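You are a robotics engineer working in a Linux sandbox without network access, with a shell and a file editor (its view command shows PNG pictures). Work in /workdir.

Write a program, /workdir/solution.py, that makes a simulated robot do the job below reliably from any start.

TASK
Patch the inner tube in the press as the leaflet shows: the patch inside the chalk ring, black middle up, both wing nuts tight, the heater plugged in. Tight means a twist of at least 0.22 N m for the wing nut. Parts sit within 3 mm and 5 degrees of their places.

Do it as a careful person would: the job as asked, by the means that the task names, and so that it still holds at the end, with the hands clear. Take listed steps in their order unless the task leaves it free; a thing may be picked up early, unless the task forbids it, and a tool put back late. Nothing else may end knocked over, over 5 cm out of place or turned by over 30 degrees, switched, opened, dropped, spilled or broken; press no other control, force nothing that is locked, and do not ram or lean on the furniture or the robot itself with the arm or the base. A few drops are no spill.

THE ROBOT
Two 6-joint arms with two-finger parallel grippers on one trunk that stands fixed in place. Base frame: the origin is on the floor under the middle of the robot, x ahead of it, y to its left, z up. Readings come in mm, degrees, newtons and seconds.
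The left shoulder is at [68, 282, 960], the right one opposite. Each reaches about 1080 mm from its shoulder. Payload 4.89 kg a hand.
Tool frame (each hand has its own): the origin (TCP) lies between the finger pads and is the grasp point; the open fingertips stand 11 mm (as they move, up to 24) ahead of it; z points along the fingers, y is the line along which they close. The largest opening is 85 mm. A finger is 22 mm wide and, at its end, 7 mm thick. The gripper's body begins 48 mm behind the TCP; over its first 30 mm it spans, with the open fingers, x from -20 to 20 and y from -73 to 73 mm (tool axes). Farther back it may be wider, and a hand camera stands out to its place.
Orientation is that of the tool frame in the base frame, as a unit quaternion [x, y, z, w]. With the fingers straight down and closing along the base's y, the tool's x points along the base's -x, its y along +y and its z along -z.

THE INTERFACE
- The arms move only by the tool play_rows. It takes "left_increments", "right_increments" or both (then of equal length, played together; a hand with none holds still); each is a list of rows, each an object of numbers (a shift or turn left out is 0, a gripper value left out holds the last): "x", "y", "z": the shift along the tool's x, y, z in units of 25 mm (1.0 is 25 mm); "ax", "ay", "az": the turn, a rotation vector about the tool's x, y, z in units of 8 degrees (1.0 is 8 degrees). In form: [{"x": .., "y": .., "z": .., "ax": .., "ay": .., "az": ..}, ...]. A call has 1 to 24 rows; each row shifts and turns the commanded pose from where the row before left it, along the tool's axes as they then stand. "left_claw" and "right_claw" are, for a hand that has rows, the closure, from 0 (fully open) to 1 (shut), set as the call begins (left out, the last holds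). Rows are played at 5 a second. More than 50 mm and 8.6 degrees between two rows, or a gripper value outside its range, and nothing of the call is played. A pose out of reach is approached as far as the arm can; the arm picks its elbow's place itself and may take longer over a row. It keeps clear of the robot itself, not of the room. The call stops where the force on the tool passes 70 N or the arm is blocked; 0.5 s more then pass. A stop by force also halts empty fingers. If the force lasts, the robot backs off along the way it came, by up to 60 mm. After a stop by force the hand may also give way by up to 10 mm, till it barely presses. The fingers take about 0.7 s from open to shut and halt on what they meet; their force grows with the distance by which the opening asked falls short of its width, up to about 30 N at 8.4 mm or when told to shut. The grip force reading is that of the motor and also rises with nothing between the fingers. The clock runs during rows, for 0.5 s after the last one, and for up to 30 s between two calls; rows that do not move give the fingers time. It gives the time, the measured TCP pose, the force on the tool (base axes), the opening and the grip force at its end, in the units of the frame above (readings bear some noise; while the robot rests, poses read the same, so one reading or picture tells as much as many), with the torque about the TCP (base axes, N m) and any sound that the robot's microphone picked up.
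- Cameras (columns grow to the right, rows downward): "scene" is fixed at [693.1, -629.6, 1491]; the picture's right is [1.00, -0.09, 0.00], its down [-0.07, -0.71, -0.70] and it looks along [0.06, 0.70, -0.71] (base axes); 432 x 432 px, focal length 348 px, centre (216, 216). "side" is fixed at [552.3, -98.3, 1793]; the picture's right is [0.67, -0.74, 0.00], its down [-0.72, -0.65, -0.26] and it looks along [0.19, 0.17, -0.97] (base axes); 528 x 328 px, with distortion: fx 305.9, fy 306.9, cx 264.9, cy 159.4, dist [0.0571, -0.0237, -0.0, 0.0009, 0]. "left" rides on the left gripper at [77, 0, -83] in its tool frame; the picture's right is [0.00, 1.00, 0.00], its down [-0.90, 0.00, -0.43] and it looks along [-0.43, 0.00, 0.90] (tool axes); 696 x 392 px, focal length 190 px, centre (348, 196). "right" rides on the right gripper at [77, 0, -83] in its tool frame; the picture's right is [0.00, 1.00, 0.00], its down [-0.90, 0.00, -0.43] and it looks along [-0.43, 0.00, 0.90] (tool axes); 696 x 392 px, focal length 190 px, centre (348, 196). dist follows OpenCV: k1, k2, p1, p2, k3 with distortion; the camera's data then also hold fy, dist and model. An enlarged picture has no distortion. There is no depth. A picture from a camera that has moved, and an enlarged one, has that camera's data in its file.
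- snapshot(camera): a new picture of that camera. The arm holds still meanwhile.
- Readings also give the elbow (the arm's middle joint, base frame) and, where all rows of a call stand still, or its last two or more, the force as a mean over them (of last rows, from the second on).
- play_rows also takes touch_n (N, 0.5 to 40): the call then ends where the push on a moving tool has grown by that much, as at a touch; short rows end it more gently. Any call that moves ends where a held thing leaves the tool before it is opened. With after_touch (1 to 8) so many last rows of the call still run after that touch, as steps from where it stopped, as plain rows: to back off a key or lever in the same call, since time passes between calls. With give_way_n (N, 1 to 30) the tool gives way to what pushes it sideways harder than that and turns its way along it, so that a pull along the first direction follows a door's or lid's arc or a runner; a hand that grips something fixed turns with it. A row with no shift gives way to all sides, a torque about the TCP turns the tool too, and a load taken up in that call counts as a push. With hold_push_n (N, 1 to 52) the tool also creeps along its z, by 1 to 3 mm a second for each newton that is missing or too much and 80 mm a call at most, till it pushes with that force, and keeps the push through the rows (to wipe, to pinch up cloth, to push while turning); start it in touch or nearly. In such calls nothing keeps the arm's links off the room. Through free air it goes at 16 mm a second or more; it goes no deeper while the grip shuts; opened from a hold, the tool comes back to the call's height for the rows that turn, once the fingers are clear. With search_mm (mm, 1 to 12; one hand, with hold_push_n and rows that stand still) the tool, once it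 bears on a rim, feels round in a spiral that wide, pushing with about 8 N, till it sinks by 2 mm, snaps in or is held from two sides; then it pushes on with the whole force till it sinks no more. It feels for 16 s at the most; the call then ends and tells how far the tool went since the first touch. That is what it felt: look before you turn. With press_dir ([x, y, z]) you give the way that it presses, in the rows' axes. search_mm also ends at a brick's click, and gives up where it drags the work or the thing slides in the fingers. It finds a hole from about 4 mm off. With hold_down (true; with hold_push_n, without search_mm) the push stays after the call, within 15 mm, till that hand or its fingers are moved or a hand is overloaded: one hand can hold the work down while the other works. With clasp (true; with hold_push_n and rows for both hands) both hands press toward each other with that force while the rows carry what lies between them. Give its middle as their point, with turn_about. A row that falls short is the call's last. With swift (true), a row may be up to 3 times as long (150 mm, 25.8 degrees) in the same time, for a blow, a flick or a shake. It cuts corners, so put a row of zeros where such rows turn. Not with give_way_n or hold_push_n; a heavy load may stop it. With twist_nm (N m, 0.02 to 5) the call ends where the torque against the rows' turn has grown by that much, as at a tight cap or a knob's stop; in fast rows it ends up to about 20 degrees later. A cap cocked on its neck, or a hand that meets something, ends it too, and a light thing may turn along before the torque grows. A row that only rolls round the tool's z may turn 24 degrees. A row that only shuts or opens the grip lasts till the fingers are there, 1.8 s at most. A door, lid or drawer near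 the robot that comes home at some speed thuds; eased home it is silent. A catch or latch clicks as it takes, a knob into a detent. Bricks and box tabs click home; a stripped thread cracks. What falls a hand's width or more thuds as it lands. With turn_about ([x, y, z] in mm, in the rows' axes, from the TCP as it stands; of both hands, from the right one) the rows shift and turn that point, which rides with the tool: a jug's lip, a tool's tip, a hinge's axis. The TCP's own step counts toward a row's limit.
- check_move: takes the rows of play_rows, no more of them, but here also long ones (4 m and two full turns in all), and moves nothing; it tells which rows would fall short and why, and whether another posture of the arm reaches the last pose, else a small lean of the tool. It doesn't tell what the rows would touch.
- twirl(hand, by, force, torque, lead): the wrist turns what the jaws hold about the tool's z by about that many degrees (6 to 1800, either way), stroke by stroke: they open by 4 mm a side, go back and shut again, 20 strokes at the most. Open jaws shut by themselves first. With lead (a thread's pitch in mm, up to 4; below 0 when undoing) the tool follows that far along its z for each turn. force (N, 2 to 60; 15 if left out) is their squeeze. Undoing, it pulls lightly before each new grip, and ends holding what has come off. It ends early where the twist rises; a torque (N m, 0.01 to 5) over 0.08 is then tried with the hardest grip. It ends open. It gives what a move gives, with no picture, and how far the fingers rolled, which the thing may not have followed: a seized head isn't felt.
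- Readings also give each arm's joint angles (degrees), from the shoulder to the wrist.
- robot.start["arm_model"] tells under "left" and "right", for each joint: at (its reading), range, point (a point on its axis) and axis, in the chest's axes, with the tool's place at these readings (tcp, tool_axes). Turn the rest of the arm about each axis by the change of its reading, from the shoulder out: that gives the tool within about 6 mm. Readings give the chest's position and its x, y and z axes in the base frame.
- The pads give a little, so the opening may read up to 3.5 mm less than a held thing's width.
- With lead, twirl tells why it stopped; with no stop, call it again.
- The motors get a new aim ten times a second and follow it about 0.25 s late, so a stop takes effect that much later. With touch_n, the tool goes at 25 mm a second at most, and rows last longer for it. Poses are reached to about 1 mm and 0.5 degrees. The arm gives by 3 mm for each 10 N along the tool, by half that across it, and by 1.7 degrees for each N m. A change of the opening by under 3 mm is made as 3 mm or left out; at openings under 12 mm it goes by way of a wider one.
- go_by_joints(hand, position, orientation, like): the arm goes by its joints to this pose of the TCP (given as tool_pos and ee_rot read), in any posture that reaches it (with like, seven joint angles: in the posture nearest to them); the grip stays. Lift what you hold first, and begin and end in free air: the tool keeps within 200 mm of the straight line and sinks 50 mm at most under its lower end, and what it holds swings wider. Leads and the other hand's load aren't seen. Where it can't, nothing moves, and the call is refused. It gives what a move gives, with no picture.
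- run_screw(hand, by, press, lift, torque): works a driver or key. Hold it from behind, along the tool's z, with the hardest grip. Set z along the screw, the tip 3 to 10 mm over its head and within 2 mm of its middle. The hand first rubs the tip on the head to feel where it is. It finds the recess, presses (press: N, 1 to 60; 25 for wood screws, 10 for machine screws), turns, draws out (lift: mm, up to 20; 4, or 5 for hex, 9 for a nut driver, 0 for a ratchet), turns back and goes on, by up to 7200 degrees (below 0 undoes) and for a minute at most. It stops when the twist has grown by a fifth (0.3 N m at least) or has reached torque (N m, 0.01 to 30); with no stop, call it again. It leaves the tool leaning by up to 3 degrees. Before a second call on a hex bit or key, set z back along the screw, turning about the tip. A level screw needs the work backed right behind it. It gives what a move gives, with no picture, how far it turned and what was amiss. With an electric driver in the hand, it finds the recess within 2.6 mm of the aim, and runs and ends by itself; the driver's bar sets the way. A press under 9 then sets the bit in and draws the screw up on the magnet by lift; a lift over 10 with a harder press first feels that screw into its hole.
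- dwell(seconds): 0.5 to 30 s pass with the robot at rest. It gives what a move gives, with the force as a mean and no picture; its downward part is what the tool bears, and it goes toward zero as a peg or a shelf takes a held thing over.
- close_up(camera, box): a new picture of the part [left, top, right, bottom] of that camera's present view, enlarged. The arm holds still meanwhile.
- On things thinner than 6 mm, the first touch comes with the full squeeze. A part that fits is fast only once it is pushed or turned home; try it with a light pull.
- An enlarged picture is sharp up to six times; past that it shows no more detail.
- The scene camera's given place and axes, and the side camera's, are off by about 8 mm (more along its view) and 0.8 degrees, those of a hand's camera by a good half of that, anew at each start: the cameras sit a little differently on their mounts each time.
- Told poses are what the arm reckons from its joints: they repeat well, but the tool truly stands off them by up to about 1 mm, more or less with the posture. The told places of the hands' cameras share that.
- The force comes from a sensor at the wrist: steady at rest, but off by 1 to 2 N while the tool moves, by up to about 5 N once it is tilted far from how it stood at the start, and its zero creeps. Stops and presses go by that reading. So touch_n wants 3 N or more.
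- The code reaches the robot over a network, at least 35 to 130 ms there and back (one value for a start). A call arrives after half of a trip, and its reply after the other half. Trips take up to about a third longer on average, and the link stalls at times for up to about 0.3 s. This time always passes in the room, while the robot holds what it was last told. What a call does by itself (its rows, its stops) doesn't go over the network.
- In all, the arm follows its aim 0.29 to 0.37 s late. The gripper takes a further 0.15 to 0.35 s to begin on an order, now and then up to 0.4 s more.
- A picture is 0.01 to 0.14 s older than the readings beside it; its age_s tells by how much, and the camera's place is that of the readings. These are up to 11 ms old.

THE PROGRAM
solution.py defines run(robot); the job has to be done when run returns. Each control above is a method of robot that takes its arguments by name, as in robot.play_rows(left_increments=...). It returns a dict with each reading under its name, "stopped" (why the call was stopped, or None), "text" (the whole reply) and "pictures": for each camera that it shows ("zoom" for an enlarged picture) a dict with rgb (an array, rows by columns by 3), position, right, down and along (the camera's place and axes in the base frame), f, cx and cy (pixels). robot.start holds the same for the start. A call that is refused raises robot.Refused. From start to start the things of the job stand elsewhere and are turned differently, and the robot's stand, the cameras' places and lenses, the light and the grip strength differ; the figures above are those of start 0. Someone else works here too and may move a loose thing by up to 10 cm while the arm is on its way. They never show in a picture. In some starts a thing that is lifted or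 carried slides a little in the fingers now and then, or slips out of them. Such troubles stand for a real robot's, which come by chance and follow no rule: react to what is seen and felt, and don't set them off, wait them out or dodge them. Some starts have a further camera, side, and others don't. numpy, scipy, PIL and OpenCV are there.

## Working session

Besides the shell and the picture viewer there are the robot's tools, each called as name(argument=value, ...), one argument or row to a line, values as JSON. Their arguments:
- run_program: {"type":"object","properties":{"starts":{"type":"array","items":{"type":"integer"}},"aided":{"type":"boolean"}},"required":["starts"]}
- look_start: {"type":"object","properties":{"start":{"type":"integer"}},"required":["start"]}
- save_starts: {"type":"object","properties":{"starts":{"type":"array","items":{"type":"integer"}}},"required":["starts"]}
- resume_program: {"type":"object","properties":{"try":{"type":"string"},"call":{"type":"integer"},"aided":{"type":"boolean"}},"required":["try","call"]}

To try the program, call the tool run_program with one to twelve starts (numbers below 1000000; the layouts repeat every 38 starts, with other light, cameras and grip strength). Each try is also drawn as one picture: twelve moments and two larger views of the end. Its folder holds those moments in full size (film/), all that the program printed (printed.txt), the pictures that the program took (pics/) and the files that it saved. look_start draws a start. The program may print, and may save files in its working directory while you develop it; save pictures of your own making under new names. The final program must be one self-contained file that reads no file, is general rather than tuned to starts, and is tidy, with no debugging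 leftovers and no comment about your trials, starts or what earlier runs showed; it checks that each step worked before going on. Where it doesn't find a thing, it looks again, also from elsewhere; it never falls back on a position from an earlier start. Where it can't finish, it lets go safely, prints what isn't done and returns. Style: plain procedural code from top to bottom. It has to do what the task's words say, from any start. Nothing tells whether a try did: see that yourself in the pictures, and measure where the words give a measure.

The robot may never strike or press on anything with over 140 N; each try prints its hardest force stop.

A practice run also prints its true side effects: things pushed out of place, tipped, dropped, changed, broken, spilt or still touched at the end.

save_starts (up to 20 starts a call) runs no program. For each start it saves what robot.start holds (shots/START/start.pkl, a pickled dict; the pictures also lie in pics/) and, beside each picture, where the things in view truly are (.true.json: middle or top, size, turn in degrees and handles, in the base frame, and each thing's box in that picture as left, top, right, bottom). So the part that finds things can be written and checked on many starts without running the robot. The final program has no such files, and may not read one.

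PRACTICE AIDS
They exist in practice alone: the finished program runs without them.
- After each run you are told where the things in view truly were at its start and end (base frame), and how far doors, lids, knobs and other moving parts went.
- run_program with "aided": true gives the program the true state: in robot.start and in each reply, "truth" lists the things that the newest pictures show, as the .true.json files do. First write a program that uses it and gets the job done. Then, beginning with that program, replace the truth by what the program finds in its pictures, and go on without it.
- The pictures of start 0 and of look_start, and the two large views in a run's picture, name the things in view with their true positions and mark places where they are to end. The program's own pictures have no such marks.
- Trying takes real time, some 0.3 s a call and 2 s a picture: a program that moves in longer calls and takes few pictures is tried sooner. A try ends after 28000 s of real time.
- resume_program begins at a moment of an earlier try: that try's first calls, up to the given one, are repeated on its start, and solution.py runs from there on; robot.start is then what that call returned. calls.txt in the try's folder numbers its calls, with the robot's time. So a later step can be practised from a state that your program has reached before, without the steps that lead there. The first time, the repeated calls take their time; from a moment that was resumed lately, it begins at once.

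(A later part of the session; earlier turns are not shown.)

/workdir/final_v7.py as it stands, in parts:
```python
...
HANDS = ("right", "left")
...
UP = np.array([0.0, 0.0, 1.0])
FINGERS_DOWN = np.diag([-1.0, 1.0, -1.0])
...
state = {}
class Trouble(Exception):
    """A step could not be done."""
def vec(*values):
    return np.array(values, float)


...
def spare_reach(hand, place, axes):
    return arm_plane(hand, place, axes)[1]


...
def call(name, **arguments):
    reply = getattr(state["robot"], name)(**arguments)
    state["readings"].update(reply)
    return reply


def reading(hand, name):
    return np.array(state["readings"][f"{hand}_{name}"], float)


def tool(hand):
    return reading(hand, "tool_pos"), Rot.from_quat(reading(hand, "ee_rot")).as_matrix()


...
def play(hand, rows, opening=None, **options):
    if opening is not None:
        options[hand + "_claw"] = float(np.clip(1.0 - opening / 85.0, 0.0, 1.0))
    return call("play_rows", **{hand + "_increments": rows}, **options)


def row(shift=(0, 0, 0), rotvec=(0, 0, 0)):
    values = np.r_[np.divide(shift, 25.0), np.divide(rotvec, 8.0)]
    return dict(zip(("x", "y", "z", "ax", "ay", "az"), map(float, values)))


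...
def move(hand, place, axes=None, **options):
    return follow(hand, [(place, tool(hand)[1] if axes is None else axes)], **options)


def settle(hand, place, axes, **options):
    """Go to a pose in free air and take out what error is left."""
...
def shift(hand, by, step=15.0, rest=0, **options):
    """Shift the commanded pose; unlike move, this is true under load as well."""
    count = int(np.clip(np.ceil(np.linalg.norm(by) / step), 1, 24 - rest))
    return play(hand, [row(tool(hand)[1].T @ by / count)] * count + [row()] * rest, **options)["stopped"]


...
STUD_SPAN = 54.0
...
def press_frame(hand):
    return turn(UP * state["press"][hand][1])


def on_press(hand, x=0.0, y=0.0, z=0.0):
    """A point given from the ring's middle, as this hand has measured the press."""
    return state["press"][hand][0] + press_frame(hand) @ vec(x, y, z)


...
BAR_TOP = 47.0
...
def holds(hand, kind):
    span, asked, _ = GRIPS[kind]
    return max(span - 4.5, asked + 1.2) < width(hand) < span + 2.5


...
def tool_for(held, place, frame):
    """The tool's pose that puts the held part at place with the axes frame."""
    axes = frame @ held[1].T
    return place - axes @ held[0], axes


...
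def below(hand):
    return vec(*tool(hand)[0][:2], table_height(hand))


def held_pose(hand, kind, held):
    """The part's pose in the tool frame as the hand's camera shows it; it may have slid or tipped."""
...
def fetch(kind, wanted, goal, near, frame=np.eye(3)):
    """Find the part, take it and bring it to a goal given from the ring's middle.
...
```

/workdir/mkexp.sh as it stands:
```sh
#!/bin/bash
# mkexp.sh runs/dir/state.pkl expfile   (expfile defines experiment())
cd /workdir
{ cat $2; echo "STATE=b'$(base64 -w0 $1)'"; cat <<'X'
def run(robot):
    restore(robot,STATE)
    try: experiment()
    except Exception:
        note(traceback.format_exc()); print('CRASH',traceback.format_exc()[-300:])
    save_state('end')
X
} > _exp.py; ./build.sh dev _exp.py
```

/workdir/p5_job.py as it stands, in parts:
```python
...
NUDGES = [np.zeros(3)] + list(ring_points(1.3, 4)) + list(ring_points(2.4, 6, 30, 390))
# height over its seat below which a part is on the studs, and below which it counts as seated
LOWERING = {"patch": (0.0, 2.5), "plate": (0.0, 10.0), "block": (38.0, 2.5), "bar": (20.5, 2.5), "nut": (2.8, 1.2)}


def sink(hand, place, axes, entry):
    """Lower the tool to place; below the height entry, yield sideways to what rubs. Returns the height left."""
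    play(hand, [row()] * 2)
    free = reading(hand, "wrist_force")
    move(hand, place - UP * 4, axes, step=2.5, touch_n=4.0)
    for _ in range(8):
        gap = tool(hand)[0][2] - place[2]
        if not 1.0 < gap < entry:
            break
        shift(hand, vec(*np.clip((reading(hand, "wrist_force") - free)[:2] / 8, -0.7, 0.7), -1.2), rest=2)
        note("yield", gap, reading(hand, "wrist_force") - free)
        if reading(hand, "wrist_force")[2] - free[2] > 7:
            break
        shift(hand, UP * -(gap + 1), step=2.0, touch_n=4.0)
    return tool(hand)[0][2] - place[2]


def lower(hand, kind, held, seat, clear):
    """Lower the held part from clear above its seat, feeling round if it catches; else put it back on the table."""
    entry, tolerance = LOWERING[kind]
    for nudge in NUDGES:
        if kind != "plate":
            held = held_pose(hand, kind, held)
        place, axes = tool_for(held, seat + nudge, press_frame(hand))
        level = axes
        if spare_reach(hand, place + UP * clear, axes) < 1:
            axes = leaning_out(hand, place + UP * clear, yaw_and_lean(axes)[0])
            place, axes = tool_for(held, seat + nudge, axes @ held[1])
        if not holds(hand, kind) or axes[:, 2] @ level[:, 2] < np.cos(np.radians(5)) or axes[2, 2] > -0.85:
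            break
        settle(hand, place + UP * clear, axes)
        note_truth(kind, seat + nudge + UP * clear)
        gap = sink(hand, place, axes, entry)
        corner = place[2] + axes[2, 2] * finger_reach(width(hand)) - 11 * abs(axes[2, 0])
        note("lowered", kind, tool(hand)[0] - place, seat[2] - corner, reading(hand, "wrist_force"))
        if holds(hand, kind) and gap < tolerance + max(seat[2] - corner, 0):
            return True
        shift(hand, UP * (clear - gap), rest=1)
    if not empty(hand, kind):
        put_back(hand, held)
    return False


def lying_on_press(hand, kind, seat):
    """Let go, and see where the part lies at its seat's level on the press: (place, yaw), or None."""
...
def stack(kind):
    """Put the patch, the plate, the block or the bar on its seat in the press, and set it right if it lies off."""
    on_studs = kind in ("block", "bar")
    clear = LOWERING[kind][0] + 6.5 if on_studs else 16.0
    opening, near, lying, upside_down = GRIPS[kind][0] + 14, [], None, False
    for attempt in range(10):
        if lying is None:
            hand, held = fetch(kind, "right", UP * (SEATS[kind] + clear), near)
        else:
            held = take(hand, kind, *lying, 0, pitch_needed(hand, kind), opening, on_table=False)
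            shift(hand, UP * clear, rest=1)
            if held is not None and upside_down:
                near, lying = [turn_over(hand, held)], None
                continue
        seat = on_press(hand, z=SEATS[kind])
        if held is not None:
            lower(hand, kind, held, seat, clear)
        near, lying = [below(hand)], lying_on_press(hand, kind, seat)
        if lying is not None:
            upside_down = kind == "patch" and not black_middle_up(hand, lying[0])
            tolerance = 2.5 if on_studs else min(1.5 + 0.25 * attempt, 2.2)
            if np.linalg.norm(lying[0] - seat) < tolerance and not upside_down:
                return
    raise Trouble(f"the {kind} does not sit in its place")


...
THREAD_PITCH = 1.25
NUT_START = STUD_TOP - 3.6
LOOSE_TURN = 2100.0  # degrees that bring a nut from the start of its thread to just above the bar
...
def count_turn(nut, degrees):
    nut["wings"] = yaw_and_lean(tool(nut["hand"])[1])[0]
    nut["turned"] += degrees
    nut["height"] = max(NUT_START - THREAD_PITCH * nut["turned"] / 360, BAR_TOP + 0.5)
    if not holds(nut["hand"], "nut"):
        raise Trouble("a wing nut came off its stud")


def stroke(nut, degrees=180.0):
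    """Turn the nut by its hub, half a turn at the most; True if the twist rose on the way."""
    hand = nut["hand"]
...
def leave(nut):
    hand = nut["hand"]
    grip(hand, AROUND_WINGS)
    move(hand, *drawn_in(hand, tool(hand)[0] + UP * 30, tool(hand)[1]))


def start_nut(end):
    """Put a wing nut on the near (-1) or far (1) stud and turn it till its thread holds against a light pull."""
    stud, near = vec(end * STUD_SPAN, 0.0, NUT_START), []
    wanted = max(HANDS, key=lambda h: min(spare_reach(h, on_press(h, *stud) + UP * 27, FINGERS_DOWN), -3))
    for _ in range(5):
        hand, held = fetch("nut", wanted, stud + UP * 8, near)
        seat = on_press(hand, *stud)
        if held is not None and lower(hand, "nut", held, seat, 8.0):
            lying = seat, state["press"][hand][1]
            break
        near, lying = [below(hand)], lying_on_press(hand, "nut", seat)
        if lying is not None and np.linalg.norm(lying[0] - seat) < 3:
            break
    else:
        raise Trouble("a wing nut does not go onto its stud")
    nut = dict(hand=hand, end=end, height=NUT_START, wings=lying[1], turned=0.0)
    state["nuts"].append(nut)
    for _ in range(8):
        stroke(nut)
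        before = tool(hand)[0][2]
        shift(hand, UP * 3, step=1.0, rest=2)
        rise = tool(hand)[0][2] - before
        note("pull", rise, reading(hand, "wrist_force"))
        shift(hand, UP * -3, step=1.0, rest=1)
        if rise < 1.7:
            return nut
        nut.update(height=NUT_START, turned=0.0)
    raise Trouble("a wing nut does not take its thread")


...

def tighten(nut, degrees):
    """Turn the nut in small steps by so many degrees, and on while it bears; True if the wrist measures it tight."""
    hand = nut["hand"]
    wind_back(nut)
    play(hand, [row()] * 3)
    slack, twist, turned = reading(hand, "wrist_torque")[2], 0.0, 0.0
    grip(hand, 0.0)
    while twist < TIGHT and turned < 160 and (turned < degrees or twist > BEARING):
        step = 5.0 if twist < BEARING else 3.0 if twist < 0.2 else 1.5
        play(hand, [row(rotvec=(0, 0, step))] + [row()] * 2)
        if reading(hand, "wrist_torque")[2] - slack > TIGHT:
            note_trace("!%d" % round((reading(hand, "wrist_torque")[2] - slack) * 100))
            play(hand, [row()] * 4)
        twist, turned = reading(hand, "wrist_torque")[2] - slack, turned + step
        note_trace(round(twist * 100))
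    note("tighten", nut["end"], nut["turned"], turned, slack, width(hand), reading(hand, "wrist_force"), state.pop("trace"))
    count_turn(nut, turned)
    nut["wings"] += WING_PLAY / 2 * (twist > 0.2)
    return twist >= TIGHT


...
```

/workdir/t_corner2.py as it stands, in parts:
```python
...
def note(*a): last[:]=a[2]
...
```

```bash
cd /workdir && cat ed.py | head -20; python3 - <<'EOF'
p='/workdir/p5_job.py'; s=open(p).read()
def sub(a,b):
    global s
    assert s.count(a)==1,(s.count(a),a); s=s.replace(a,b)
sub('''# height over its seat below which a part is on the studs, and below which it counts as seated
LOWERING = {"patch": (0.0, 2.5), "plate": (0.0, 10.0), "block": (38.0, 2.5), "bar": (20.5, 2.5), "nut": (2.8, 1.2)}


def sink(hand, place, axes, entry):
    """Lower the tool to place; below the height entry, yield sideways to what rubs. Returns the height left."""
    play(hand, [row()] * 2)
    free = reading(hand, "wrist_force")
    move(hand, place - UP * 4, axes, step=2.5, touch_n=4.0)
    for _ in range(8):
        gap = tool(hand)[0][2] - place[2]
        if not 1.0 < gap < entry:
            break
''','''# heights over its seat between which a part is pushed down the studs, and below which it counts as seated
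PUSHING = {"block": (1.0, 38.0), "bar": (1.0, 20.5), "nut": (-2.5, 5.0)}
SEATED = {"patch": 2.5, "plate": 10.0, "block": 2.5, "bar": 2.5, "nut": 1.2}


def sink(hand, kind, place, axes):
    """Lower the tool to place; on the studs, push gently and yield sideways to what rubs. Returns the height left."""
    low, high = PUSHING.get(kind, (0.0, 0.0))
    play(hand, [row()] * 2)
    free = reading(hand, "wrist_force")
    move(hand, place - UP * 4, axes, step=2.5, touch_n=4.0)
    for _ in range(12):
        gap = tool(hand)[0][2] - place[2]
        if not low < gap < high:
            break
''')
sub('''        shift(hand, UP * -(gap + 1), step=2.0, touch_n=4.0)
''','''        if gap > 5:
            shift(hand, UP * -(gap + 1), step=2.0, touch_n=4.0)
''')
sub('''    entry, tolerance = LOWERING[kind]
''','')
sub("sink(hand, place, axes, entry)\n        corner","sink(hand, kind, place, axes)\n        corner")
sub("gap < tolerance + max(seat[2] - corner, 0)","gap < SEATED[kind] + max(seat[2] - corner, 0)")
sub("shift(hand, UP * (clear - gap), rest=1)","shift(hand, UP * (clear - gap + 2), rest=1)")
sub('''    on_studs = kind in ("block", "bar")
    clear = LOWERING[kind][0] + 6.5 if on_studs else 16.0
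''','''    on_studs = kind in PUSHING
    clear = PUSHING[kind][1] + 6.5 if on_studs else 16.0
''')
sub('''    nut["height"] = max(NUT_START - THREAD_PITCH * nut["turned"] / 360, BAR_TOP + 0.5)
    if not holds(nut["hand"], "nut"):
        raise Trouble("a wing nut came off its stud")
''','''    nut["height"] = max(NUT_START - THREAD_PITCH * nut["turned"] / 360, BAR_TOP + 0.5)


def check_hold(nut):
    if not holds(nut["hand"], "nut"):
        raise Trouble("a wing nut came off its stud")
''')
i=s.index('def start_nut(end):'); j=s.index('def tighten(')
s=s[:i]+'''def takes_thread(nut):
    """Turn a nut that sits on the end of its stud till its thread holds against a light pull."""
    hand = nut["hand"]
    for _ in range(8):
        nut.update(height=NUT_START, turned=0.0)
        stroke(nut)
        if not holds(hand, "nut"):
            break
        before = tool(hand)[0][2]
        shift(hand, UP * 3, step=1.0, rest=2)
        rise = tool(hand)[0][2] - before
        note("pull", rise, reading(hand, "wrist_force"))
        shift(hand, UP * -3, step=1.0, rest=1)
        if rise < 1.7:
            return True
    leave(nut)
    return False


def start_nut(end):
    """Put a wing nut on the near (-1) or far (1) stud and start it on its thread."""
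    stud, near = vec(end * STUD_SPAN, 0.0, NUT_START), []
    wanted = max(HANDS, key=lambda h: min(spare_reach(h, on_press(h, *stud) + UP * 27, FINGERS_DOWN), -3))
    for _ in range(5):
        hand, held = fetch("nut", wanted, stud + UP * 8, near)
        seat = on_press(hand, *stud)
        seated = held is not None and lower(hand, "nut", held, seat, 8.0)
        near = [below(hand)]
        lying = (seat, state["press"][hand][1]) if seated else lying_on_press(hand, "nut", seat)
        if lying is not None and np.linalg.norm(lying[0] - seat) < 3:
            nut = dict(hand=hand, end=end, wings=lying[1])
            if takes_thread(nut):
                state["nuts"].append(nut)
                return nut
    raise Trouble("a wing nut does not go onto its stud")


def run_down(nut):
    """Turn the nut down till it is just above the bar, or bears on it."""
    stops = 0
    while nut["turned"] < LOOSE_TURN - 10 and stops < 3:
        stops = stops + 1 if stroke(nut, min(LOOSE_TURN - nut["turned"], 180.0)) else 0
        check_hold(nut)


'''+s[j:]
sub('''    count_turn(nut, turned)
''','''    count_turn(nut, turned)
    check_hold(nut)
''')
open(p,'w').write(s)
EOF
grep -n "LOWERING" p?_*.py
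cat > e9.py <<'EOF'
def nut_truth(tag):
    at,axes=tool('right'); F=reading('right','wrist_force')
    T=[t for t in call('snapshot',camera='right')['truth'] if 'wing nut' in t['name'] and t['centre'][0]<850]
    note('   T',tag,[(np.array(t['centre'])-(786,-115,845),t.get('tilt')) for t in T[:1]],'tool',at-(786,-115,845),'F',F)
def experiment():
    hand='right'; state['last_hand']='right'
    at,axes=tool(hand)
    held=(vec(0.2,0.05,29.2),axes.T@press_frame(hand))
    seat=on_press(hand,-54,0,NUT_START)
    for nudge in ((0,0),(1.3,0),(0,1.3),(-1.3,0),(-1.3,0),(0,-1.3),(-1.3,0.6),(0.5,-0.5),(1,-1),(0,-2.2),(-2,-1),(2.5,0)):
        place,axes=tool_for(held,seat+vec(*nudge,0),press_frame(hand))
        settle(hand,place+UP*8,axes); t=state['readings']['clock']; o=tool(hand)[0]-(786,-115,845)
        gap=sink(hand,'nut',place,axes); nut_truth(('from',o[:2],'gap',gap,'s',state['readings']['clock']-t))
        shift(hand,UP*(10-gap),rest=1)
    note('held',held_pose(hand,'nut',held)[0])
    ok=lower(hand,'nut',held,seat,8.0)
    nut=dict(hand=hand,end=-1,wings=state['press'][hand][1]); note('RESULT',ok,takes_thread(nut)); nut_truth('end')
EOF
./mkexp.sh state_155.pkl e9.py
```

```text
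def sub(f,*pairs):
    s=open(f).read()
    for a,b in pairs:
        assert s.count(a)==1,(f,a,s.count(a))
        s=s.replace(a,b)
    open(f,'w').write(s)
def redef(f,name,new):
    import re
    s=open(f).read()
    m=re.search(r'^def %s\(.*?(?=^\n\n\S|\Z)'%name,s,re.S|re.M)
    assert m,name
    new=new.strip('\n')
    s=s[:m.start()]+new+'\n'+s[m.end():] if new else s[:m.start()]+s[m.end()+2:]
    open(f,'w').write(s)
1548 solution.py
```

resume_program(
  try="067_start155",
  call=295,
  aided=true,
)

```text
start 155: the program ran to its end; ended at 722 s after 169 calls; force stops 0; side effects: tp nut0 is still touched; picture: runs/073_start155/film.png
truly, at the start (base frame, mm): rubber patch middle [722.0, 3.0, 761.0], turned -110.0 degrees; round mould plate middle [855.0, 58.0, 744.0], turned -97.0 degrees; heater block middle [796.0, 197.0, 762.0], turned 88.0 degrees; clamp bar middle [813.0, -342.0, 745.0], turned -108.0 degrees; wing nut middle [685.0, -134.0, 750.0], turned 133.0 degrees; wing nut middle [747.0, -84.0, 750.0], turned 46.0 degrees; heater plug middle [938.0, -246.0, 749.0], turned 84.0 degrees; blue lead middle [729.0, 411.0, 743.0]; blue plug middle [826.0, 388.0, 746.0], turned -90.0 degrees; blue plug middle [826.0, 434.0, 746.0], turned -90.0 degrees; patch rest middle [722.0, 3.0, 750.0], turned -110.0 degrees
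truly, at the end (base frame, mm): round mould plate middle [840.0, -115.0, 787.0], turned -69.0 degrees; heater block middle [841.0, -115.0, 813.0], turned 90.0 degrees; clamp bar middle [840.0, -115.0, 822.0], turned -90.0 degrees; wing nut middle [786.0, -115.0, 844.0], turned 2.0 degrees; wing nut middle [894.0, -115.0, 837.0], turned 59.0 degrees; heater plug middle [938.0, -246.0, 749.0], turned 84.0 degrees; patch rest middle [722.0, 3.0, 750.0], turned -110.0 degrees; punctured inner tube middle [1047.0, -114.0, 760.0]; heater lead middle [1021.0, -251.0, 744.0]; leaflet middle [1194.0, -115.0, 1033.0], turned -90.0 degrees; blue lead middle [729.0, 411.0, 743.0]; orange lead middle [729.0, 509.0, 743.0]
```

```bash
cd /workdir && cp final_v7.py solution.py; grep -v "yield\|stopped touch" $(ls -d runs/*_start155 | tail -1)/log.txt | cut -d' ' -f3- | cut -c1-140
```

```text
   T (from [1.10 0.60] gap -2.59 s 5.40) (([0.00 0.00 -1.00] 0)) tool [1.00 -0.40 16.6] F [-0.50 -2.00 -0.60]
   T (from [1.80 0.70] gap 0.41 s 8.00) (([1.00 0.00 2.00] 0)) tool [1.80 -0.20 19.6] F [-3.0 -0.90 7.2]
   T (from [2.20 2.00] gap 0.71 s 7.80) (([0.00 1.00 3.0] 0)) tool [0.80 0.80 19.9] F [-1.40 -1.30 7.2]
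   T (from [0.50 0.80] gap -2.29 s 9.20) (([0.00 0.00 -1.00] 0)) tool [0.80 -0.10 16.9] F [-1.30 -0.50 5.8]
   T (from [-0.50 0.80] gap -2.29 s 9.10) (([0.00 0.00 -1.00] 0)) tool [0.70 -0.60 16.9] F [-0.70 -0.60 6.0]
   T (from [1.20 -0.90] gap -2.09 s 10.40) (([0.00 0.00 -1.00] 0)) tool [0.70 -0.60 17.1] F [-1.80 -0.60 7.7]
   T (from [-0.60 1.70] gap -2.19 s 11.60) (([0.00 0.00 -1.00] 0)) tool [0.50 -0.40 17.0] F [0.90 -1.20 7.4]
   T (from [1.30 0.30] gap 0.31 s 7.90) (([1.00 0.00 2.00] 0)) tool [1.10 -0.10 19.5] F [-2.10 -0.90 7.5]
   T (from [2.00 -0.50] gap -1.99 s 10.40) (([0.00 0.00 -1.00] 0)) tool [0.70 -0.60 17.2] F [-2.20 0.10 7.6]
   T (from [1.40 -1.80] gap -2.09 s 8.00) (([0.00 0.00 -1.00] 0)) tool [0.80 -0.80 17.1] F [-2.70 -0.30 9.4]
   T (from [-1.10 -0.10] gap -1.89 s 8.00) (([0.00 0.00 -1.00] 0)) tool [0.20 -0.70 17.3] F [-2.50 -0.50 7.0]
   T (from [3.5 0.60] gap 2.11 s 6.50) (([3.0 1.00 4.0] 1)) tool [3.2 0.20 21.3] F [-1.20 -0.40 7.6]
held nut 0.85 16.80 [1.81 0.38 0.00] [-0.21 -2.40 -1.16]
held [-1.65 -0.04 29.2]
held nut 0.84 16.80 [1.88 0.36 0.05] [-0.26 -2.45 -1.19]
  truth nut [-1.74 -0.51 2.01] yaw -180.00 tilt 3
lowered nut [0.49 -0.43 -0.88] -4.64 [-2.10 -1.80 10.1]
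stroke -1 0.00 16.80 [-2.20 -2.50 0.50] [-0.17 0.00 0.02] False
pull 0.00 [-2.80 -4.7 -5.9]
RESULT True True
   T end (([0.00 0.00 -1.00] 0)) tool [0.60 -0.30 16.1] F [-4.2 -4.9 -0.10]
```

```bash
cd /workdir && ls && grep -n "SEATED\|PUSHING" p*.py && diff old/v7/p5_job.py p5_job.py
```

```text
__pycache__
_e.py
_exp.py
ba0.py
base.py
build.sh
chk.py
dev.py
e1.py
e2.py
e3.py
e4.py
e5.py
e6.py
e7.py
e8.py
e9.py
ed.py
exp.py
final_v7.py
lg.sh
m1.png
m2.png
m3.png
mkexp.sh
montage.py
old
p1_core.py
p2_press.py
p3_parts.py
p4_fetch.py
p5_job.py
pics
runs
rv.py
shots
solution.py
start0
state_155.pkl
t_all.py
t_bias.py
t_bias2.py
t_cal.py
t_cal2.py
t_cal3.py
t_corner.py
t_corner2.py
t_dim.py
t_fb.py
t_fit.py
t_fit2.py
t_grasp.py
t_held.py
t_hid.py
t_hid2.py
t_hid3.py
t_lay.py
t_map.py
t_patch.py
t_plate.py
t_plate2.py
t_rad.py
t_replay.py
t_sv.py
t_sv2.py
t_tube.py
tools.py
x_corner.py
x_drop.py
x_drop2.py
x_drop3.py
x_flip.py
p5_job.py:7:PUSHING = {"block": (1.0, 38.0), "bar": (1.0, 20.5), "nut": (-2.5, 5.0)}
p5_job.py:8:SEATED = {"patch": 2.5, "plate": 10.0, "block": 2.5, "bar": 2.5, "nut": 1.2}
p5_job.py:13:    low, high = PUSHING.get(kind, (0.0, 0.0))
p5_job.py:47:        if holds(hand, kind) and gap < SEATED[kind] + max(seat[2] - corner, 0):
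p5_job.py:90:    on_studs = kind in PUSHING
p5_job.py:91:    clear = PUSHING[kind][1] + 6.5 if on_studs else 16.0
6,7c6,8
< # height over its seat below which a part is on the studs, and below which it counts as seated
< LOWERING = {"patch": (0.0, 2.5), "plate": (0.0, 10.0), "block": (38.0, 2.5), "bar": (20.5, 2.5), "nut": (2.8, 1.2)}
---
> # heights over its seat between which a part is pushed down the studs, and below which it counts as seated
> PUSHING = {"block": (1.0, 38.0), "bar": (1.0, 20.5), "nut": (-2.5, 5.0)}
> SEATED = {"patch": 2.5, "plate": 10.0, "block": 2.5, "bar": 2.5, "nut": 1.2}
10,11c11,13
< def sink(hand, place, axes, entry):
<     """Lower the tool to place; below the height entry, yield sideways to what rubs. Returns the height left."""
---
> def sink(hand, kind, place, axes):
>     """Lower the tool to place; on the studs, push gently and yield sideways to what rubs. Returns the height left."""
>     low, high = PUSHING.get(kind, (0.0, 0.0))
15c17
<     for _ in range(8):
---
>     for _ in range(12):
17c19
<         if not 1.0 < gap < entry:
---
>         if not low < gap < high:
23c25,26
<         shift(hand, UP * -(gap + 1), step=2.0, touch_n=4.0)
---
>         if gap > 5:
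>             shift(hand, UP * -(gap + 1), step=2.0, touch_n=4.0)
29d31
<     entry, tolerance = LOWERING[kind]
42c44
<         gap = sink(hand, place, axes, entry)
---
>         gap = sink(hand, kind, place, axes)
45c47
<         if holds(hand, kind) and gap < tolerance + max(seat[2] - corner, 0):
---
>         if holds(hand, kind) and gap < SEATED[kind] + max(seat[2] - corner, 0):
47c49
<         shift(hand, UP * (clear - gap), rest=1)
---
>         shift(hand, UP * (clear - gap + 2), rest=1)
88,89c90,91
<     on_studs = kind in ("block", "bar")
<     clear = LOWERING[kind][0] + 6.5 if on_studs else 16.0
---
>     on_studs = kind in PUSHING
>     clear = PUSHING[kind][1] + 6.5 if on_studs else 16.0
159a162,164
> 
> 
> def check_hold(nut):
181,197c186,188
< def start_nut(end):
<     """Put a wing nut on the near (-1) or far (1) stud and turn it till its thread holds against a light pull."""
<     stud, near = vec(end * STUD_SPAN, 0.0, NUT_START), []
<     wanted = max(HANDS, key=lambda h: min(spare_reach(h, on_press(h, *stud) + UP * 27, FINGERS_DOWN), -3))
<     for _ in range(5):
<         hand, held = fetch("nut", wanted, stud + UP * 8, near)
<         seat = on_press(hand, *stud)
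<         if held is not None and lower(hand, "nut", held, seat, 8.0):
<             lying = seat, state["press"][hand][1]
<             break
<         near, lying = [below(hand)], lying_on_press(hand, "nut", seat)
<         if lying is not None and np.linalg.norm(lying[0] - seat) < 3:
<             break
<     else:
<         raise Trouble("a wing nut does not go onto its stud")
<     nut = dict(hand=hand, end=end, height=NUT_START, wings=lying[1], turned=0.0)
<     state["nuts"].append(nut)
---
> def takes_thread(nut):
>     """Turn a nut that sits on the end of its stud till its thread holds against a light pull."""
>     hand = nut["hand"]
198a190
>         nut.update(height=NUT_START, turned=0.0)
199a192,193
>         if not holds(hand, "nut"):
>             break
206,208c200,220
<             return nut
<         nut.update(height=NUT_START, turned=0.0)
<     raise Trouble("a wing nut does not take its thread")
---
>             return True
>     leave(nut)
>     return False
> 
> 
> def start_nut(end):
>     """Put a wing nut on the near (-1) or far (1) stud and start it on its thread."""
>     stud, near = vec(end * STUD_SPAN, 0.0, NUT_START), []
>     wanted = max(HANDS, key=lambda h: min(spare_reach(h, on_press(h, *stud) + UP * 27, FINGERS_DOWN), -3))
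>     for _ in range(5):
>         hand, held = fetch("nut", wanted, stud + UP * 8, near)
>         seat = on_press(hand, *stud)
>         seated = held is not None and lower(hand, "nut", held, seat, 8.0)
>         near = [below(hand)]
>         lying = (seat, state["press"][hand][1]) if seated else lying_on_press(hand, "nut", seat)
>         if lying is not None and np.linalg.norm(lying[0] - seat) < 3:
>             nut = dict(hand=hand, end=end, wings=lying[1])
>             if takes_thread(nut):
>                 state["nuts"].append(nut)
>                 return nut
>     raise Trouble("a wing nut does not go onto its stud")
215a228
>         check_hold(nut)
234a248
>     check_hold(nut)
```

```bash
cd /workdir && cat p5_job.py
```

```text
# ---------------------------------------------------------------- the stack

NUDGES = [np.zeros(3)] + list(ring_points(1.3, 4)) + list(ring_points(2.4, 6, 30, 390))
# heights over its seat between which a part is pushed down the studs, and below which it counts as seated
PUSHING = {"block": (1.0, 38.0), "bar": (1.0, 20.5), "nut": (-2.5, 5.0)}
SEATED = {"patch": 2.5, "plate": 10.0, "block": 2.5, "bar": 2.5, "nut": 1.2}


def sink(hand, kind, place, axes):
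    """Lower the tool to place; on the studs, push gently and yield sideways to what rubs. Returns the height left."""
    low, high = PUSHING.get(kind, (0.0, 0.0))
    play(hand, [row()] * 2)
    free = reading(hand, "wrist_force")
    move(hand, place - UP * 4, axes, step=2.5, touch_n=4.0)
    for _ in range(12):
        gap = tool(hand)[0][2] - place[2]
        if not low < gap < high:
            break
        shift(hand, vec(*np.clip((reading(hand, "wrist_force") - free)[:2] / 8, -0.7, 0.7), -1.2), rest=2)
        note("yield", gap, reading(hand, "wrist_force") - free)
        if reading(hand, "wrist_force")[2] - free[2] > 7:
            break
        if gap > 5:
            shift(hand, UP * -(gap + 1), step=2.0, touch_n=4.0)
    return tool(hand)[0][2] - place[2]


def lower(hand, kind, held, seat, clear):
    """Lower the held part from clear above its seat, feeling round if it catches; else put it back on the table."""
    for nudge in NUDGES:
        if kind != "plate":
            held = held_pose(hand, kind, held)
        place, axes = tool_for(held, seat + nudge, press_frame(hand))
        level = axes
        if spare_reach(hand, place + UP * clear, axes) < 1:
            axes = leaning_out(hand, place + UP * clear, yaw_and_lean(axes)[0])
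            place, axes = tool_for(held, seat + nudge, axes @ held[1])
        if not holds(hand, kind) or axes[:, 2] @ level[:, 2] < np.cos(np.radians(5)) or axes[2, 2] > -0.85:
            break
        settle(hand, place + UP * clear, axes)
        note_truth(kind, seat + nudge + UP * clear)
        gap = sink(hand, kind, place, axes)
        corner = place[2] + axes[2, 2] * finger_reach(width(hand)) - 11 * abs(axes[2, 0])
        note("lowered", kind, tool(hand)[0] - place, seat[2] - corner, reading(hand, "wrist_force"))
        if holds(hand, kind) and gap < SEATED[kind] + max(seat[2] - corner, 0):
            return True
        shift(hand, UP * (clear - gap + 2), rest=1)
    if not empty(hand, kind):
        put_back(hand, held)
    return False


def lying_on_press(hand, kind, seat):
    """Let go, and see where the part lies at its seat's level on the press: (place, yaw), or None."""
    size, straight = np.abs(OUTLINES[kind][:, :2]).max(), state["press"][hand][1]
    at, axes = grasp_pose(kind, seat, straight, pitch_needed(hand, kind))
    grip(hand, GRIPS[kind][0] + 14)
    shift(hand, UP * 35, rest=2)
    if np.linalg.norm((tool(hand)[0] - at)[:2]) > 20:
        travel(hand, *drawn_in(hand, at + UP * 60, axes), opening=85.0, rest=2)
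    view = look(hand, seat + ring_points(size + 45, 8))
    starts = [(seat, straight)] + [found[1:] for found in candidates(kind, view, seat, size + 45, 1.0, 1)]
    fits = [fit(kind, view, place, turn(UP * yaw), ON_TABLE) for place, yaw in starts]
    quality, place, frame = fits[0] if fits[0][0] > fits[1][0] - 0.1 else fits[1]
    note("placed", kind, [f[0] for f in fits], place - seat)
    note_stack()
    return (place, wrap(bearing(frame[:, 0]), 180)) if quality > 0.45 else None


def black_middle_up(hand, place):
    view = look(hand, place + ring_points(40.0, 8))
    return sample(paint("patch", view["rgb"]), project(view, (place + UP * 3 + ring_points(7.0))[None])).mean() < 0.3


def turn_over(hand, held):
    """Tip the held patch in the fingers against the near stud, then swing it over onto the table."""
    at, axes = grasp_pose("patch", on_press(hand, 18.0 - STUD_SPAN, 0.0, STUD_TOP + 6), state["press"][hand][1], 0.0)
    here, now = tool(hand)
    follow(hand, [drawn_in(hand, here + UP * 55, now), (at, axes)], step=15.0)
    settle(hand, at, axes)
    shift(hand, UP * -23, step=3.0, touch_n=10.0)
    note_where("patch")
    return swing_over(hand, held)


def stack(kind):
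    """Put the patch, the plate, the block or the bar on its seat in the press, and set it right if it lies off."""
    on_studs = kind in PUSHING
    clear = PUSHING[kind][1] + 6.5 if on_studs else 16.0
    opening, near, lying, upside_down = GRIPS[kind][0] + 14, [], None, False
    for attempt in range(10):
        if lying is None:
            hand, held = fetch(kind, "right", UP * (SEATS[kind] + clear), near)
        else:
            held = take(hand, kind, *lying, 0, pitch_needed(hand, kind), opening, on_table=False)
            shift(hand, UP * clear, rest=1)
            if held is not None and upside_down:
                near, lying = [turn_over(hand, held)], None
                continue
        seat = on_press(hand, z=SEATS[kind])
        if held is not None:
            lower(hand, kind, held, seat, clear)
        near, lying = [below(hand)], lying_on_press(hand, kind, seat)
        if lying is not None:
            upside_down = kind == "patch" and not black_middle_up(hand, lying[0])
            tolerance = 2.5 if on_studs else min(1.5 + 0.25 * attempt, 2.2)
            if np.linalg.norm(lying[0] - seat) < tolerance and not upside_down:
                return
    raise Trouble(f"the {kind} does not sit in its place")


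# ---------------------------------------------------------------- the wing nuts

THREAD_PITCH = 1.25
NUT_START = STUD_TOP - 3.6
LOOSE_TURN = 2100.0  # degrees that bring a nut from the start of its thread to just above the bar
BEARING = 0.09
TIGHT = 0.3
AROUND_WINGS = 50.0


def roll(hand, degrees, opening, sink=0.0, rest=0, **options):
    """Set the fingers, then roll the wrist clockwise as seen from above."""
    count = int(max(1, np.ceil(abs(degrees) / 23)))
    rows = [row()] + [row((0, 0, sink / count), (0, 0, degrees / count))] * count + [row()] * rest
    return play(hand, rows, opening, **options)["stopped"]


def nut_pose(nut, yaw):
    hand = nut["hand"]
    hub = on_press(hand, nut["end"] * STUD_SPAN, 0.0, nut["height"] + 6.5)
    ahead = finger_reach(GRIPS["nut"][0]) + GRIPS["nut"][2] - 6.5
    axes = leaning_out(hand, hub + UP * ahead, yaw)
    return hub - axes[:, 2] * ahead, axes


def stroke_start(nut):
    """The tool's pose with the pads beside the wings and half a turn of the wrist in hand."""
    plane = arm_plane(nut["hand"], *nut_pose(nut, 0.0))[0]
    return nut_pose(nut, plane + np.clip(90 + wrap(nut["wings"] - plane - 90, 180), 10, 170))


def wind_back(nut):
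    hand = nut["hand"]
    place, axes = stroke_start(nut)
    if np.linalg.norm(tool(hand)[0] - place) > 10:
        park(other(hand))
        travel(hand, *drawn_in(hand, place + UP * 25, axes), opening=AROUND_WINGS)
        move(hand, place, axes, step=4.0, touch_n=5.0)
    else:
        roll(hand, wrist_roll(hand, *tool(hand)) - wrist_roll(hand, place, axes), AROUND_WINGS)
    if np.linalg.norm(tool(hand)[0] - place) > 0.7:
        settle(hand, place, axes)


def count_turn(nut, degrees):
    nut["wings"] = yaw_and_lean(tool(nut["hand"])[1])[0]
    nut["turned"] += degrees
    nut["height"] = max(NUT_START - THREAD_PITCH * nut["turned"] / 360, BAR_TOP + 0.5)


def check_hold(nut):
    if not holds(nut["hand"], "nut"):
        raise Trouble("a wing nut came off its stud")


def stroke(nut, degrees=180.0):
    """Turn the nut by its hub, half a turn at the most; True if the twist rose on the way."""
    hand = nut["hand"]
    wind_back(nut)
    before = wrist_roll(hand, *tool(hand))
    stopped = roll(hand, degrees, 0.0, THREAD_PITCH * degrees / 360, twist_nm=0.15)
    note("stroke", nut["end"], nut["turned"], width(hand), reading(hand, "wrist_force"), reading(hand, "wrist_torque"), bool(stopped))
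    count_turn(nut, before - wrist_roll(hand, *tool(hand)))
    return bool(stopped)


def leave(nut):
    hand = nut["hand"]
    grip(hand, AROUND_WINGS)
    move(hand, *drawn_in(hand, tool(hand)[0] + UP * 30, tool(hand)[1]))


def takes_thread(nut):
    """Turn a nut that sits on the end of its stud till its thread holds against a light pull."""
    hand = nut["hand"]
    for _ in range(8):
        nut.update(height=NUT_START, turned=0.0)
        stroke(nut)
        if not holds(hand, "nut"):
            break
        before = tool(hand)[0][2]
        shift(hand, UP * 3, step=1.0, rest=2)
        rise = tool(hand)[0][2] - before
        note("pull", rise, reading(hand, "wrist_force"))
        shift(hand, UP * -3, step=1.0, rest=1)
        if rise < 1.7:
            return True
    leave(nut)
    return False


def start_nut(end):
    """Put a wing nut on the near (-1) or far (1) stud and start it on its thread."""
    stud, near = vec(end * STUD_SPAN, 0.0, NUT_START), []
    wanted = max(HANDS, key=lambda h: min(spare_reach(h, on_press(h, *stud) + UP * 27, FINGERS_DOWN), -3))
    for _ in range(5):
        hand, held = fetch("nut", wanted, stud + UP * 8, near)
        seat = on_press(hand, *stud)
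        seated = held is not None and lower(hand, "nut", held, seat, 8.0)
        near = [below(hand)]
        lying = (seat, state["press"][hand][1]) if seated else lying_on_press(hand, "nut", seat)
        if lying is not None and np.linalg.norm(lying[0] - seat) < 3:
            nut = dict(hand=hand, end=end, wings=lying[1])
            if takes_thread(nut):
                state["nuts"].append(nut)
                return nut
    raise Trouble("a wing nut does not go onto its stud")


def run_down(nut):
    """Turn the nut down till it is just above the bar, or bears on it."""
    stops = 0
    while nut["turned"] < LOOSE_TURN - 10 and stops < 3:
        stops = stops + 1 if stroke(nut, min(LOOSE_TURN - nut["turned"], 180.0)) else 0
        check_hold(nut)


def tighten(nut, degrees):
    """Turn the nut in small steps by so many degrees, and on while it bears; True if the wrist measures it tight."""
    hand = nut["hand"]
    wind_back(nut)
    play(hand, [row()] * 3)
    slack, twist, turned = reading(hand, "wrist_torque")[2], 0.0, 0.0
    grip(hand, 0.0)
    while twist < TIGHT and turned < 160 and (turned < degrees or twist > BEARING):
        step = 5.0 if twist < BEARING else 3.0 if twist < 0.2 else 1.5
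        play(hand, [row(rotvec=(0, 0, step))] + [row()] * 2)
        if reading(hand, "wrist_torque")[2] - slack > TIGHT:
            note_trace("!%d" % round((reading(hand, "wrist_torque")[2] - slack) * 100))
            play(hand, [row()] * 4)
        twist, turned = reading(hand, "wrist_torque")[2] - slack, turned + step
        note_trace(round(twist * 100))
    note("tighten", nut["end"], nut["turned"], turned, slack, width(hand), reading(hand, "wrist_force"), state.pop("trace"))
    count_turn(nut, turned)
    check_hold(nut)
    nut["wings"] += WING_PLAY / 2 * (twist > 0.2)
    return twist >= TIGHT


def fasten():
    """Bring both nuts down, then tighten them by turns, so that the stack stays level."""
    for end in (1, -1):
        nut = start_nut(end)
        run_down(nut)
        leave(nut)
        note_stack()
    mate, tight = state["nuts"][0], 0
    for _ in range(40):
        tight = tight + 1 if tighten(nut, max(mate["turned"] + 20 - nut["turned"], 15)) else 0
        leave(nut)
        if tight == 3:
            note_stack()
            return
        nut, mate = mate, nut
    raise Trouble("the wing nuts do not get tight")


# ---------------------------------------------------------------- the plug

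PIN_TIP = vec(26.0, 0.0, 9.0)
PIN_DEPTH = 12.0
PIN_DOWN = np.array([[0.0, 0.0, -1.0], [0.0, -1.0, 0.0], [-1.0, 0.0, 0.0]]).T


def pin_tip(hand, held):
    place, axes = tool(hand)
    return place + axes @ (held[0] + held[1] @ PIN_TIP)


def watch_from_side(hand, point):
    """Put the hand's camera level with a point over the press, looking across the studs' line."""
    axes = attitude(0.0, (0.0, -35.0 * SIDE[hand]))
    eye = point + vec(-10.0, 190.0 * SIDE[hand], 20.0)
    travel(hand, *drawn_in(hand, eye - axes @ state["camera"][hand]["place"], axes), opening=0.0, rest=2)


def plug_from_side(hand, place, frame):
    """The plug's pose as the other hand's camera shows it beside the finger; it may have tipped a long way."""
    (at, axes), offset = tool(hand), on_press(hand) - on_press(other(hand))
    middle = place + frame[:, 2] * 9 - offset
    view = look(other(hand), middle + box_corners((-25, 25), (0,), (-35, 25)))
    if holds(hand, "plug"):
        view = hiding(view, [at - offset + box_corners((-13, 13), (-9, 9), (-40, 26.5)) @ axes.T])
    quarter = turn((90.0 * SIDE[hand] * np.sign(frame[1, 1]), 0.0, 0.0))
    found = []
    for pitch in (0, -15, 15, -30, 30):
        side = frame @ turn((0, pitch, 0)) @ quarter
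        found.append(fit("plug", view, middle - side[:, 2] * 9, side, vec(6, 6, 0.3, 0.3, 0.3, 12)))
    quality, origin, side = max(found, key=lambda f: f[0])
    fitted = side @ quarter.T
    note("side", [f[0] for f in found], origin + side[:, 2] * 9 - middle, Rot.from_matrix(frame.T @ fitted).as_rotvec(degrees=True))
    return quality, origin + side[:, 2] * 9 + offset - fitted[:, 2] * 9, fitted


def aim_pin(hand, held, point):
    """Hold the pin upright 4 mm over a point; returns the plug's pose in the tool frame."""
    for _ in range(3):
        at, axes = tool(hand)
        quality, place, frame = plug_from_side(hand, at + axes @ held[0], axes @ held[1])
        if quality > 0.42:
            slid = axes.T @ (place - at) - held[0]
            held = held[0] + slid * [1, 0, 1], axes.T @ frame
        at, axes = tool_for(held, point + UP * 4 - PIN_DOWN @ PIN_TIP, PIN_DOWN)
        swing = Rot.from_matrix(axes.T @ tool(hand)[1]).magnitude()
        settle(hand, at + UP * 6 * (swing > 0.06), axes)
        if swing < 0.06:
            break
    note_truth("plug", point + UP * 4)
    return held


def push_home(hand, held, rim, free):
    """Push the pin down, yielding sideways, till it snaps home or goes no further; True if it is in the hole."""
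    for _ in range(50):
        force, depth = reading(hand, "wrist_force") - free, rim - pin_tip(hand, held)[2]
        state["snapped"] = "snap" in state["readings"]["text"]
        note("push", depth, force)
        if state["snapped"] or force[2] > (9 if depth < 2.0 else 50) or depth > PIN_DEPTH + 4:
            break
        shift(hand, vec(*np.clip(force[:2] / 8, -0.7, 0.7), -1.2), rest=2)
    shift(hand, UP * max(force[2], 0.0) / 2.5, step=3.0, rest=2)
    note("relaxed", rim - pin_tip(hand, held)[2], reading(hand, "wrist_force") - free)
    return depth > 2.0


def insert(hand, held):
    """Find the socket's top and then its hole by touch, and push the plug in; True if it went in."""
    socket, rim = on_press(hand, z=SOCKET_TOP), None
    for aside in [(0, 7.5), (0, 0), (-2.5, 0), (2.5, 0), (0, -2), (0, 2), (-5, 0), (5, 0)]:
        held = aim_pin(hand, held, socket + vec(*aside, 0))
        if not holds(hand, "plug"):
            return False
        play(hand, [row()] * 3)
        free = reading(hand, "wrist_force")
        shift(hand, UP * -9, step=1.0, rest=2, touch_n=3.0)
        note("touched", aside, pin_tip(hand, held) - socket)
        if rim is None:
            rim = float(np.clip(pin_tip(hand, held)[2], socket[2] - 2, socket[2] + 2))
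        elif push_home(hand, held, rim, free):
            return True
        shift(hand, UP * 6, rest=1)
    return False


def seat_plug(hand, held):
    """Let go of the plug in its socket and see that it is home; if it stands proud, grip it anew and push again."""
    home = on_press(hand, z=SOCKET_TOP - PIN_DEPTH) - PIN_DOWN @ PIN_TIP
    for _ in range(4):
        grip(hand, 45.0)
        shift(hand, tool(hand)[1][:, 2] * -70, rest=2)
        quality, place, _ = plug_from_side(hand, home + UP * 3 * (not state["snapped"]), PIN_DOWN)
        note_stack()
        if quality < 0.35:
            return state["snapped"]
        if place[2] < home[2] + (3.0 if state["snapped"] else 1.5):
            return True
        move(hand, *tool_for(held, vec(*home[:2], place[2]), PIN_DOWN), step=8.0, rest=3)
        free = reading(hand, "wrist_force")
        grip(hand, 0.0)
        push_home(hand, held, on_press(hand, z=SOCKET_TOP)[2], free)
    return False


def plug_in():
    for _ in range(5):
        hand, held = fetch("plug", "right", UP * (SOCKET_TOP + 12) - PIN_DOWN @ PIN_TIP, [], PIN_DOWN)
        if held is not None:
            watch_from_side(other(hand), on_press(hand, z=SOCKET_TOP + 25))
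            if insert(hand, held) and seat_plug(hand, held):
                return
        if holds(hand, "plug"):
            put_back(hand, held)
        survey()
    raise Trouble("the plug does not go home")


# ---------------------------------------------------------------- the job

def let_go():
    """Set down whatever a hand still holds, and take both hands away."""
    for hand in HANDS:
        if reading(hand, "gripper_force") > 2 and width(hand) > 3:
            shift(hand, UP * (table_height(hand) - tool(hand)[0][2]), step=8.0, touch_n=4.0)
            grip(hand, width(hand) + 16)
        park(hand)


def run(robot):
    begin(robot)
    steps = ("patch", "plate", "block", "bar", "wing nuts", "plug")
    try:
        find_press()
        for step in steps:
            note("STEP", step)
            if step in SEATS:
                stack(step)
            elif step == "plug":
                plug_in()
            else:
                fasten()
            state["done"].append(step)
    except Exception as trouble:
        note_crash()
        print(f"Stopped because {trouble}. Not done:", ", ".join(steps[len(state["done"]):]))
    let_go()
```

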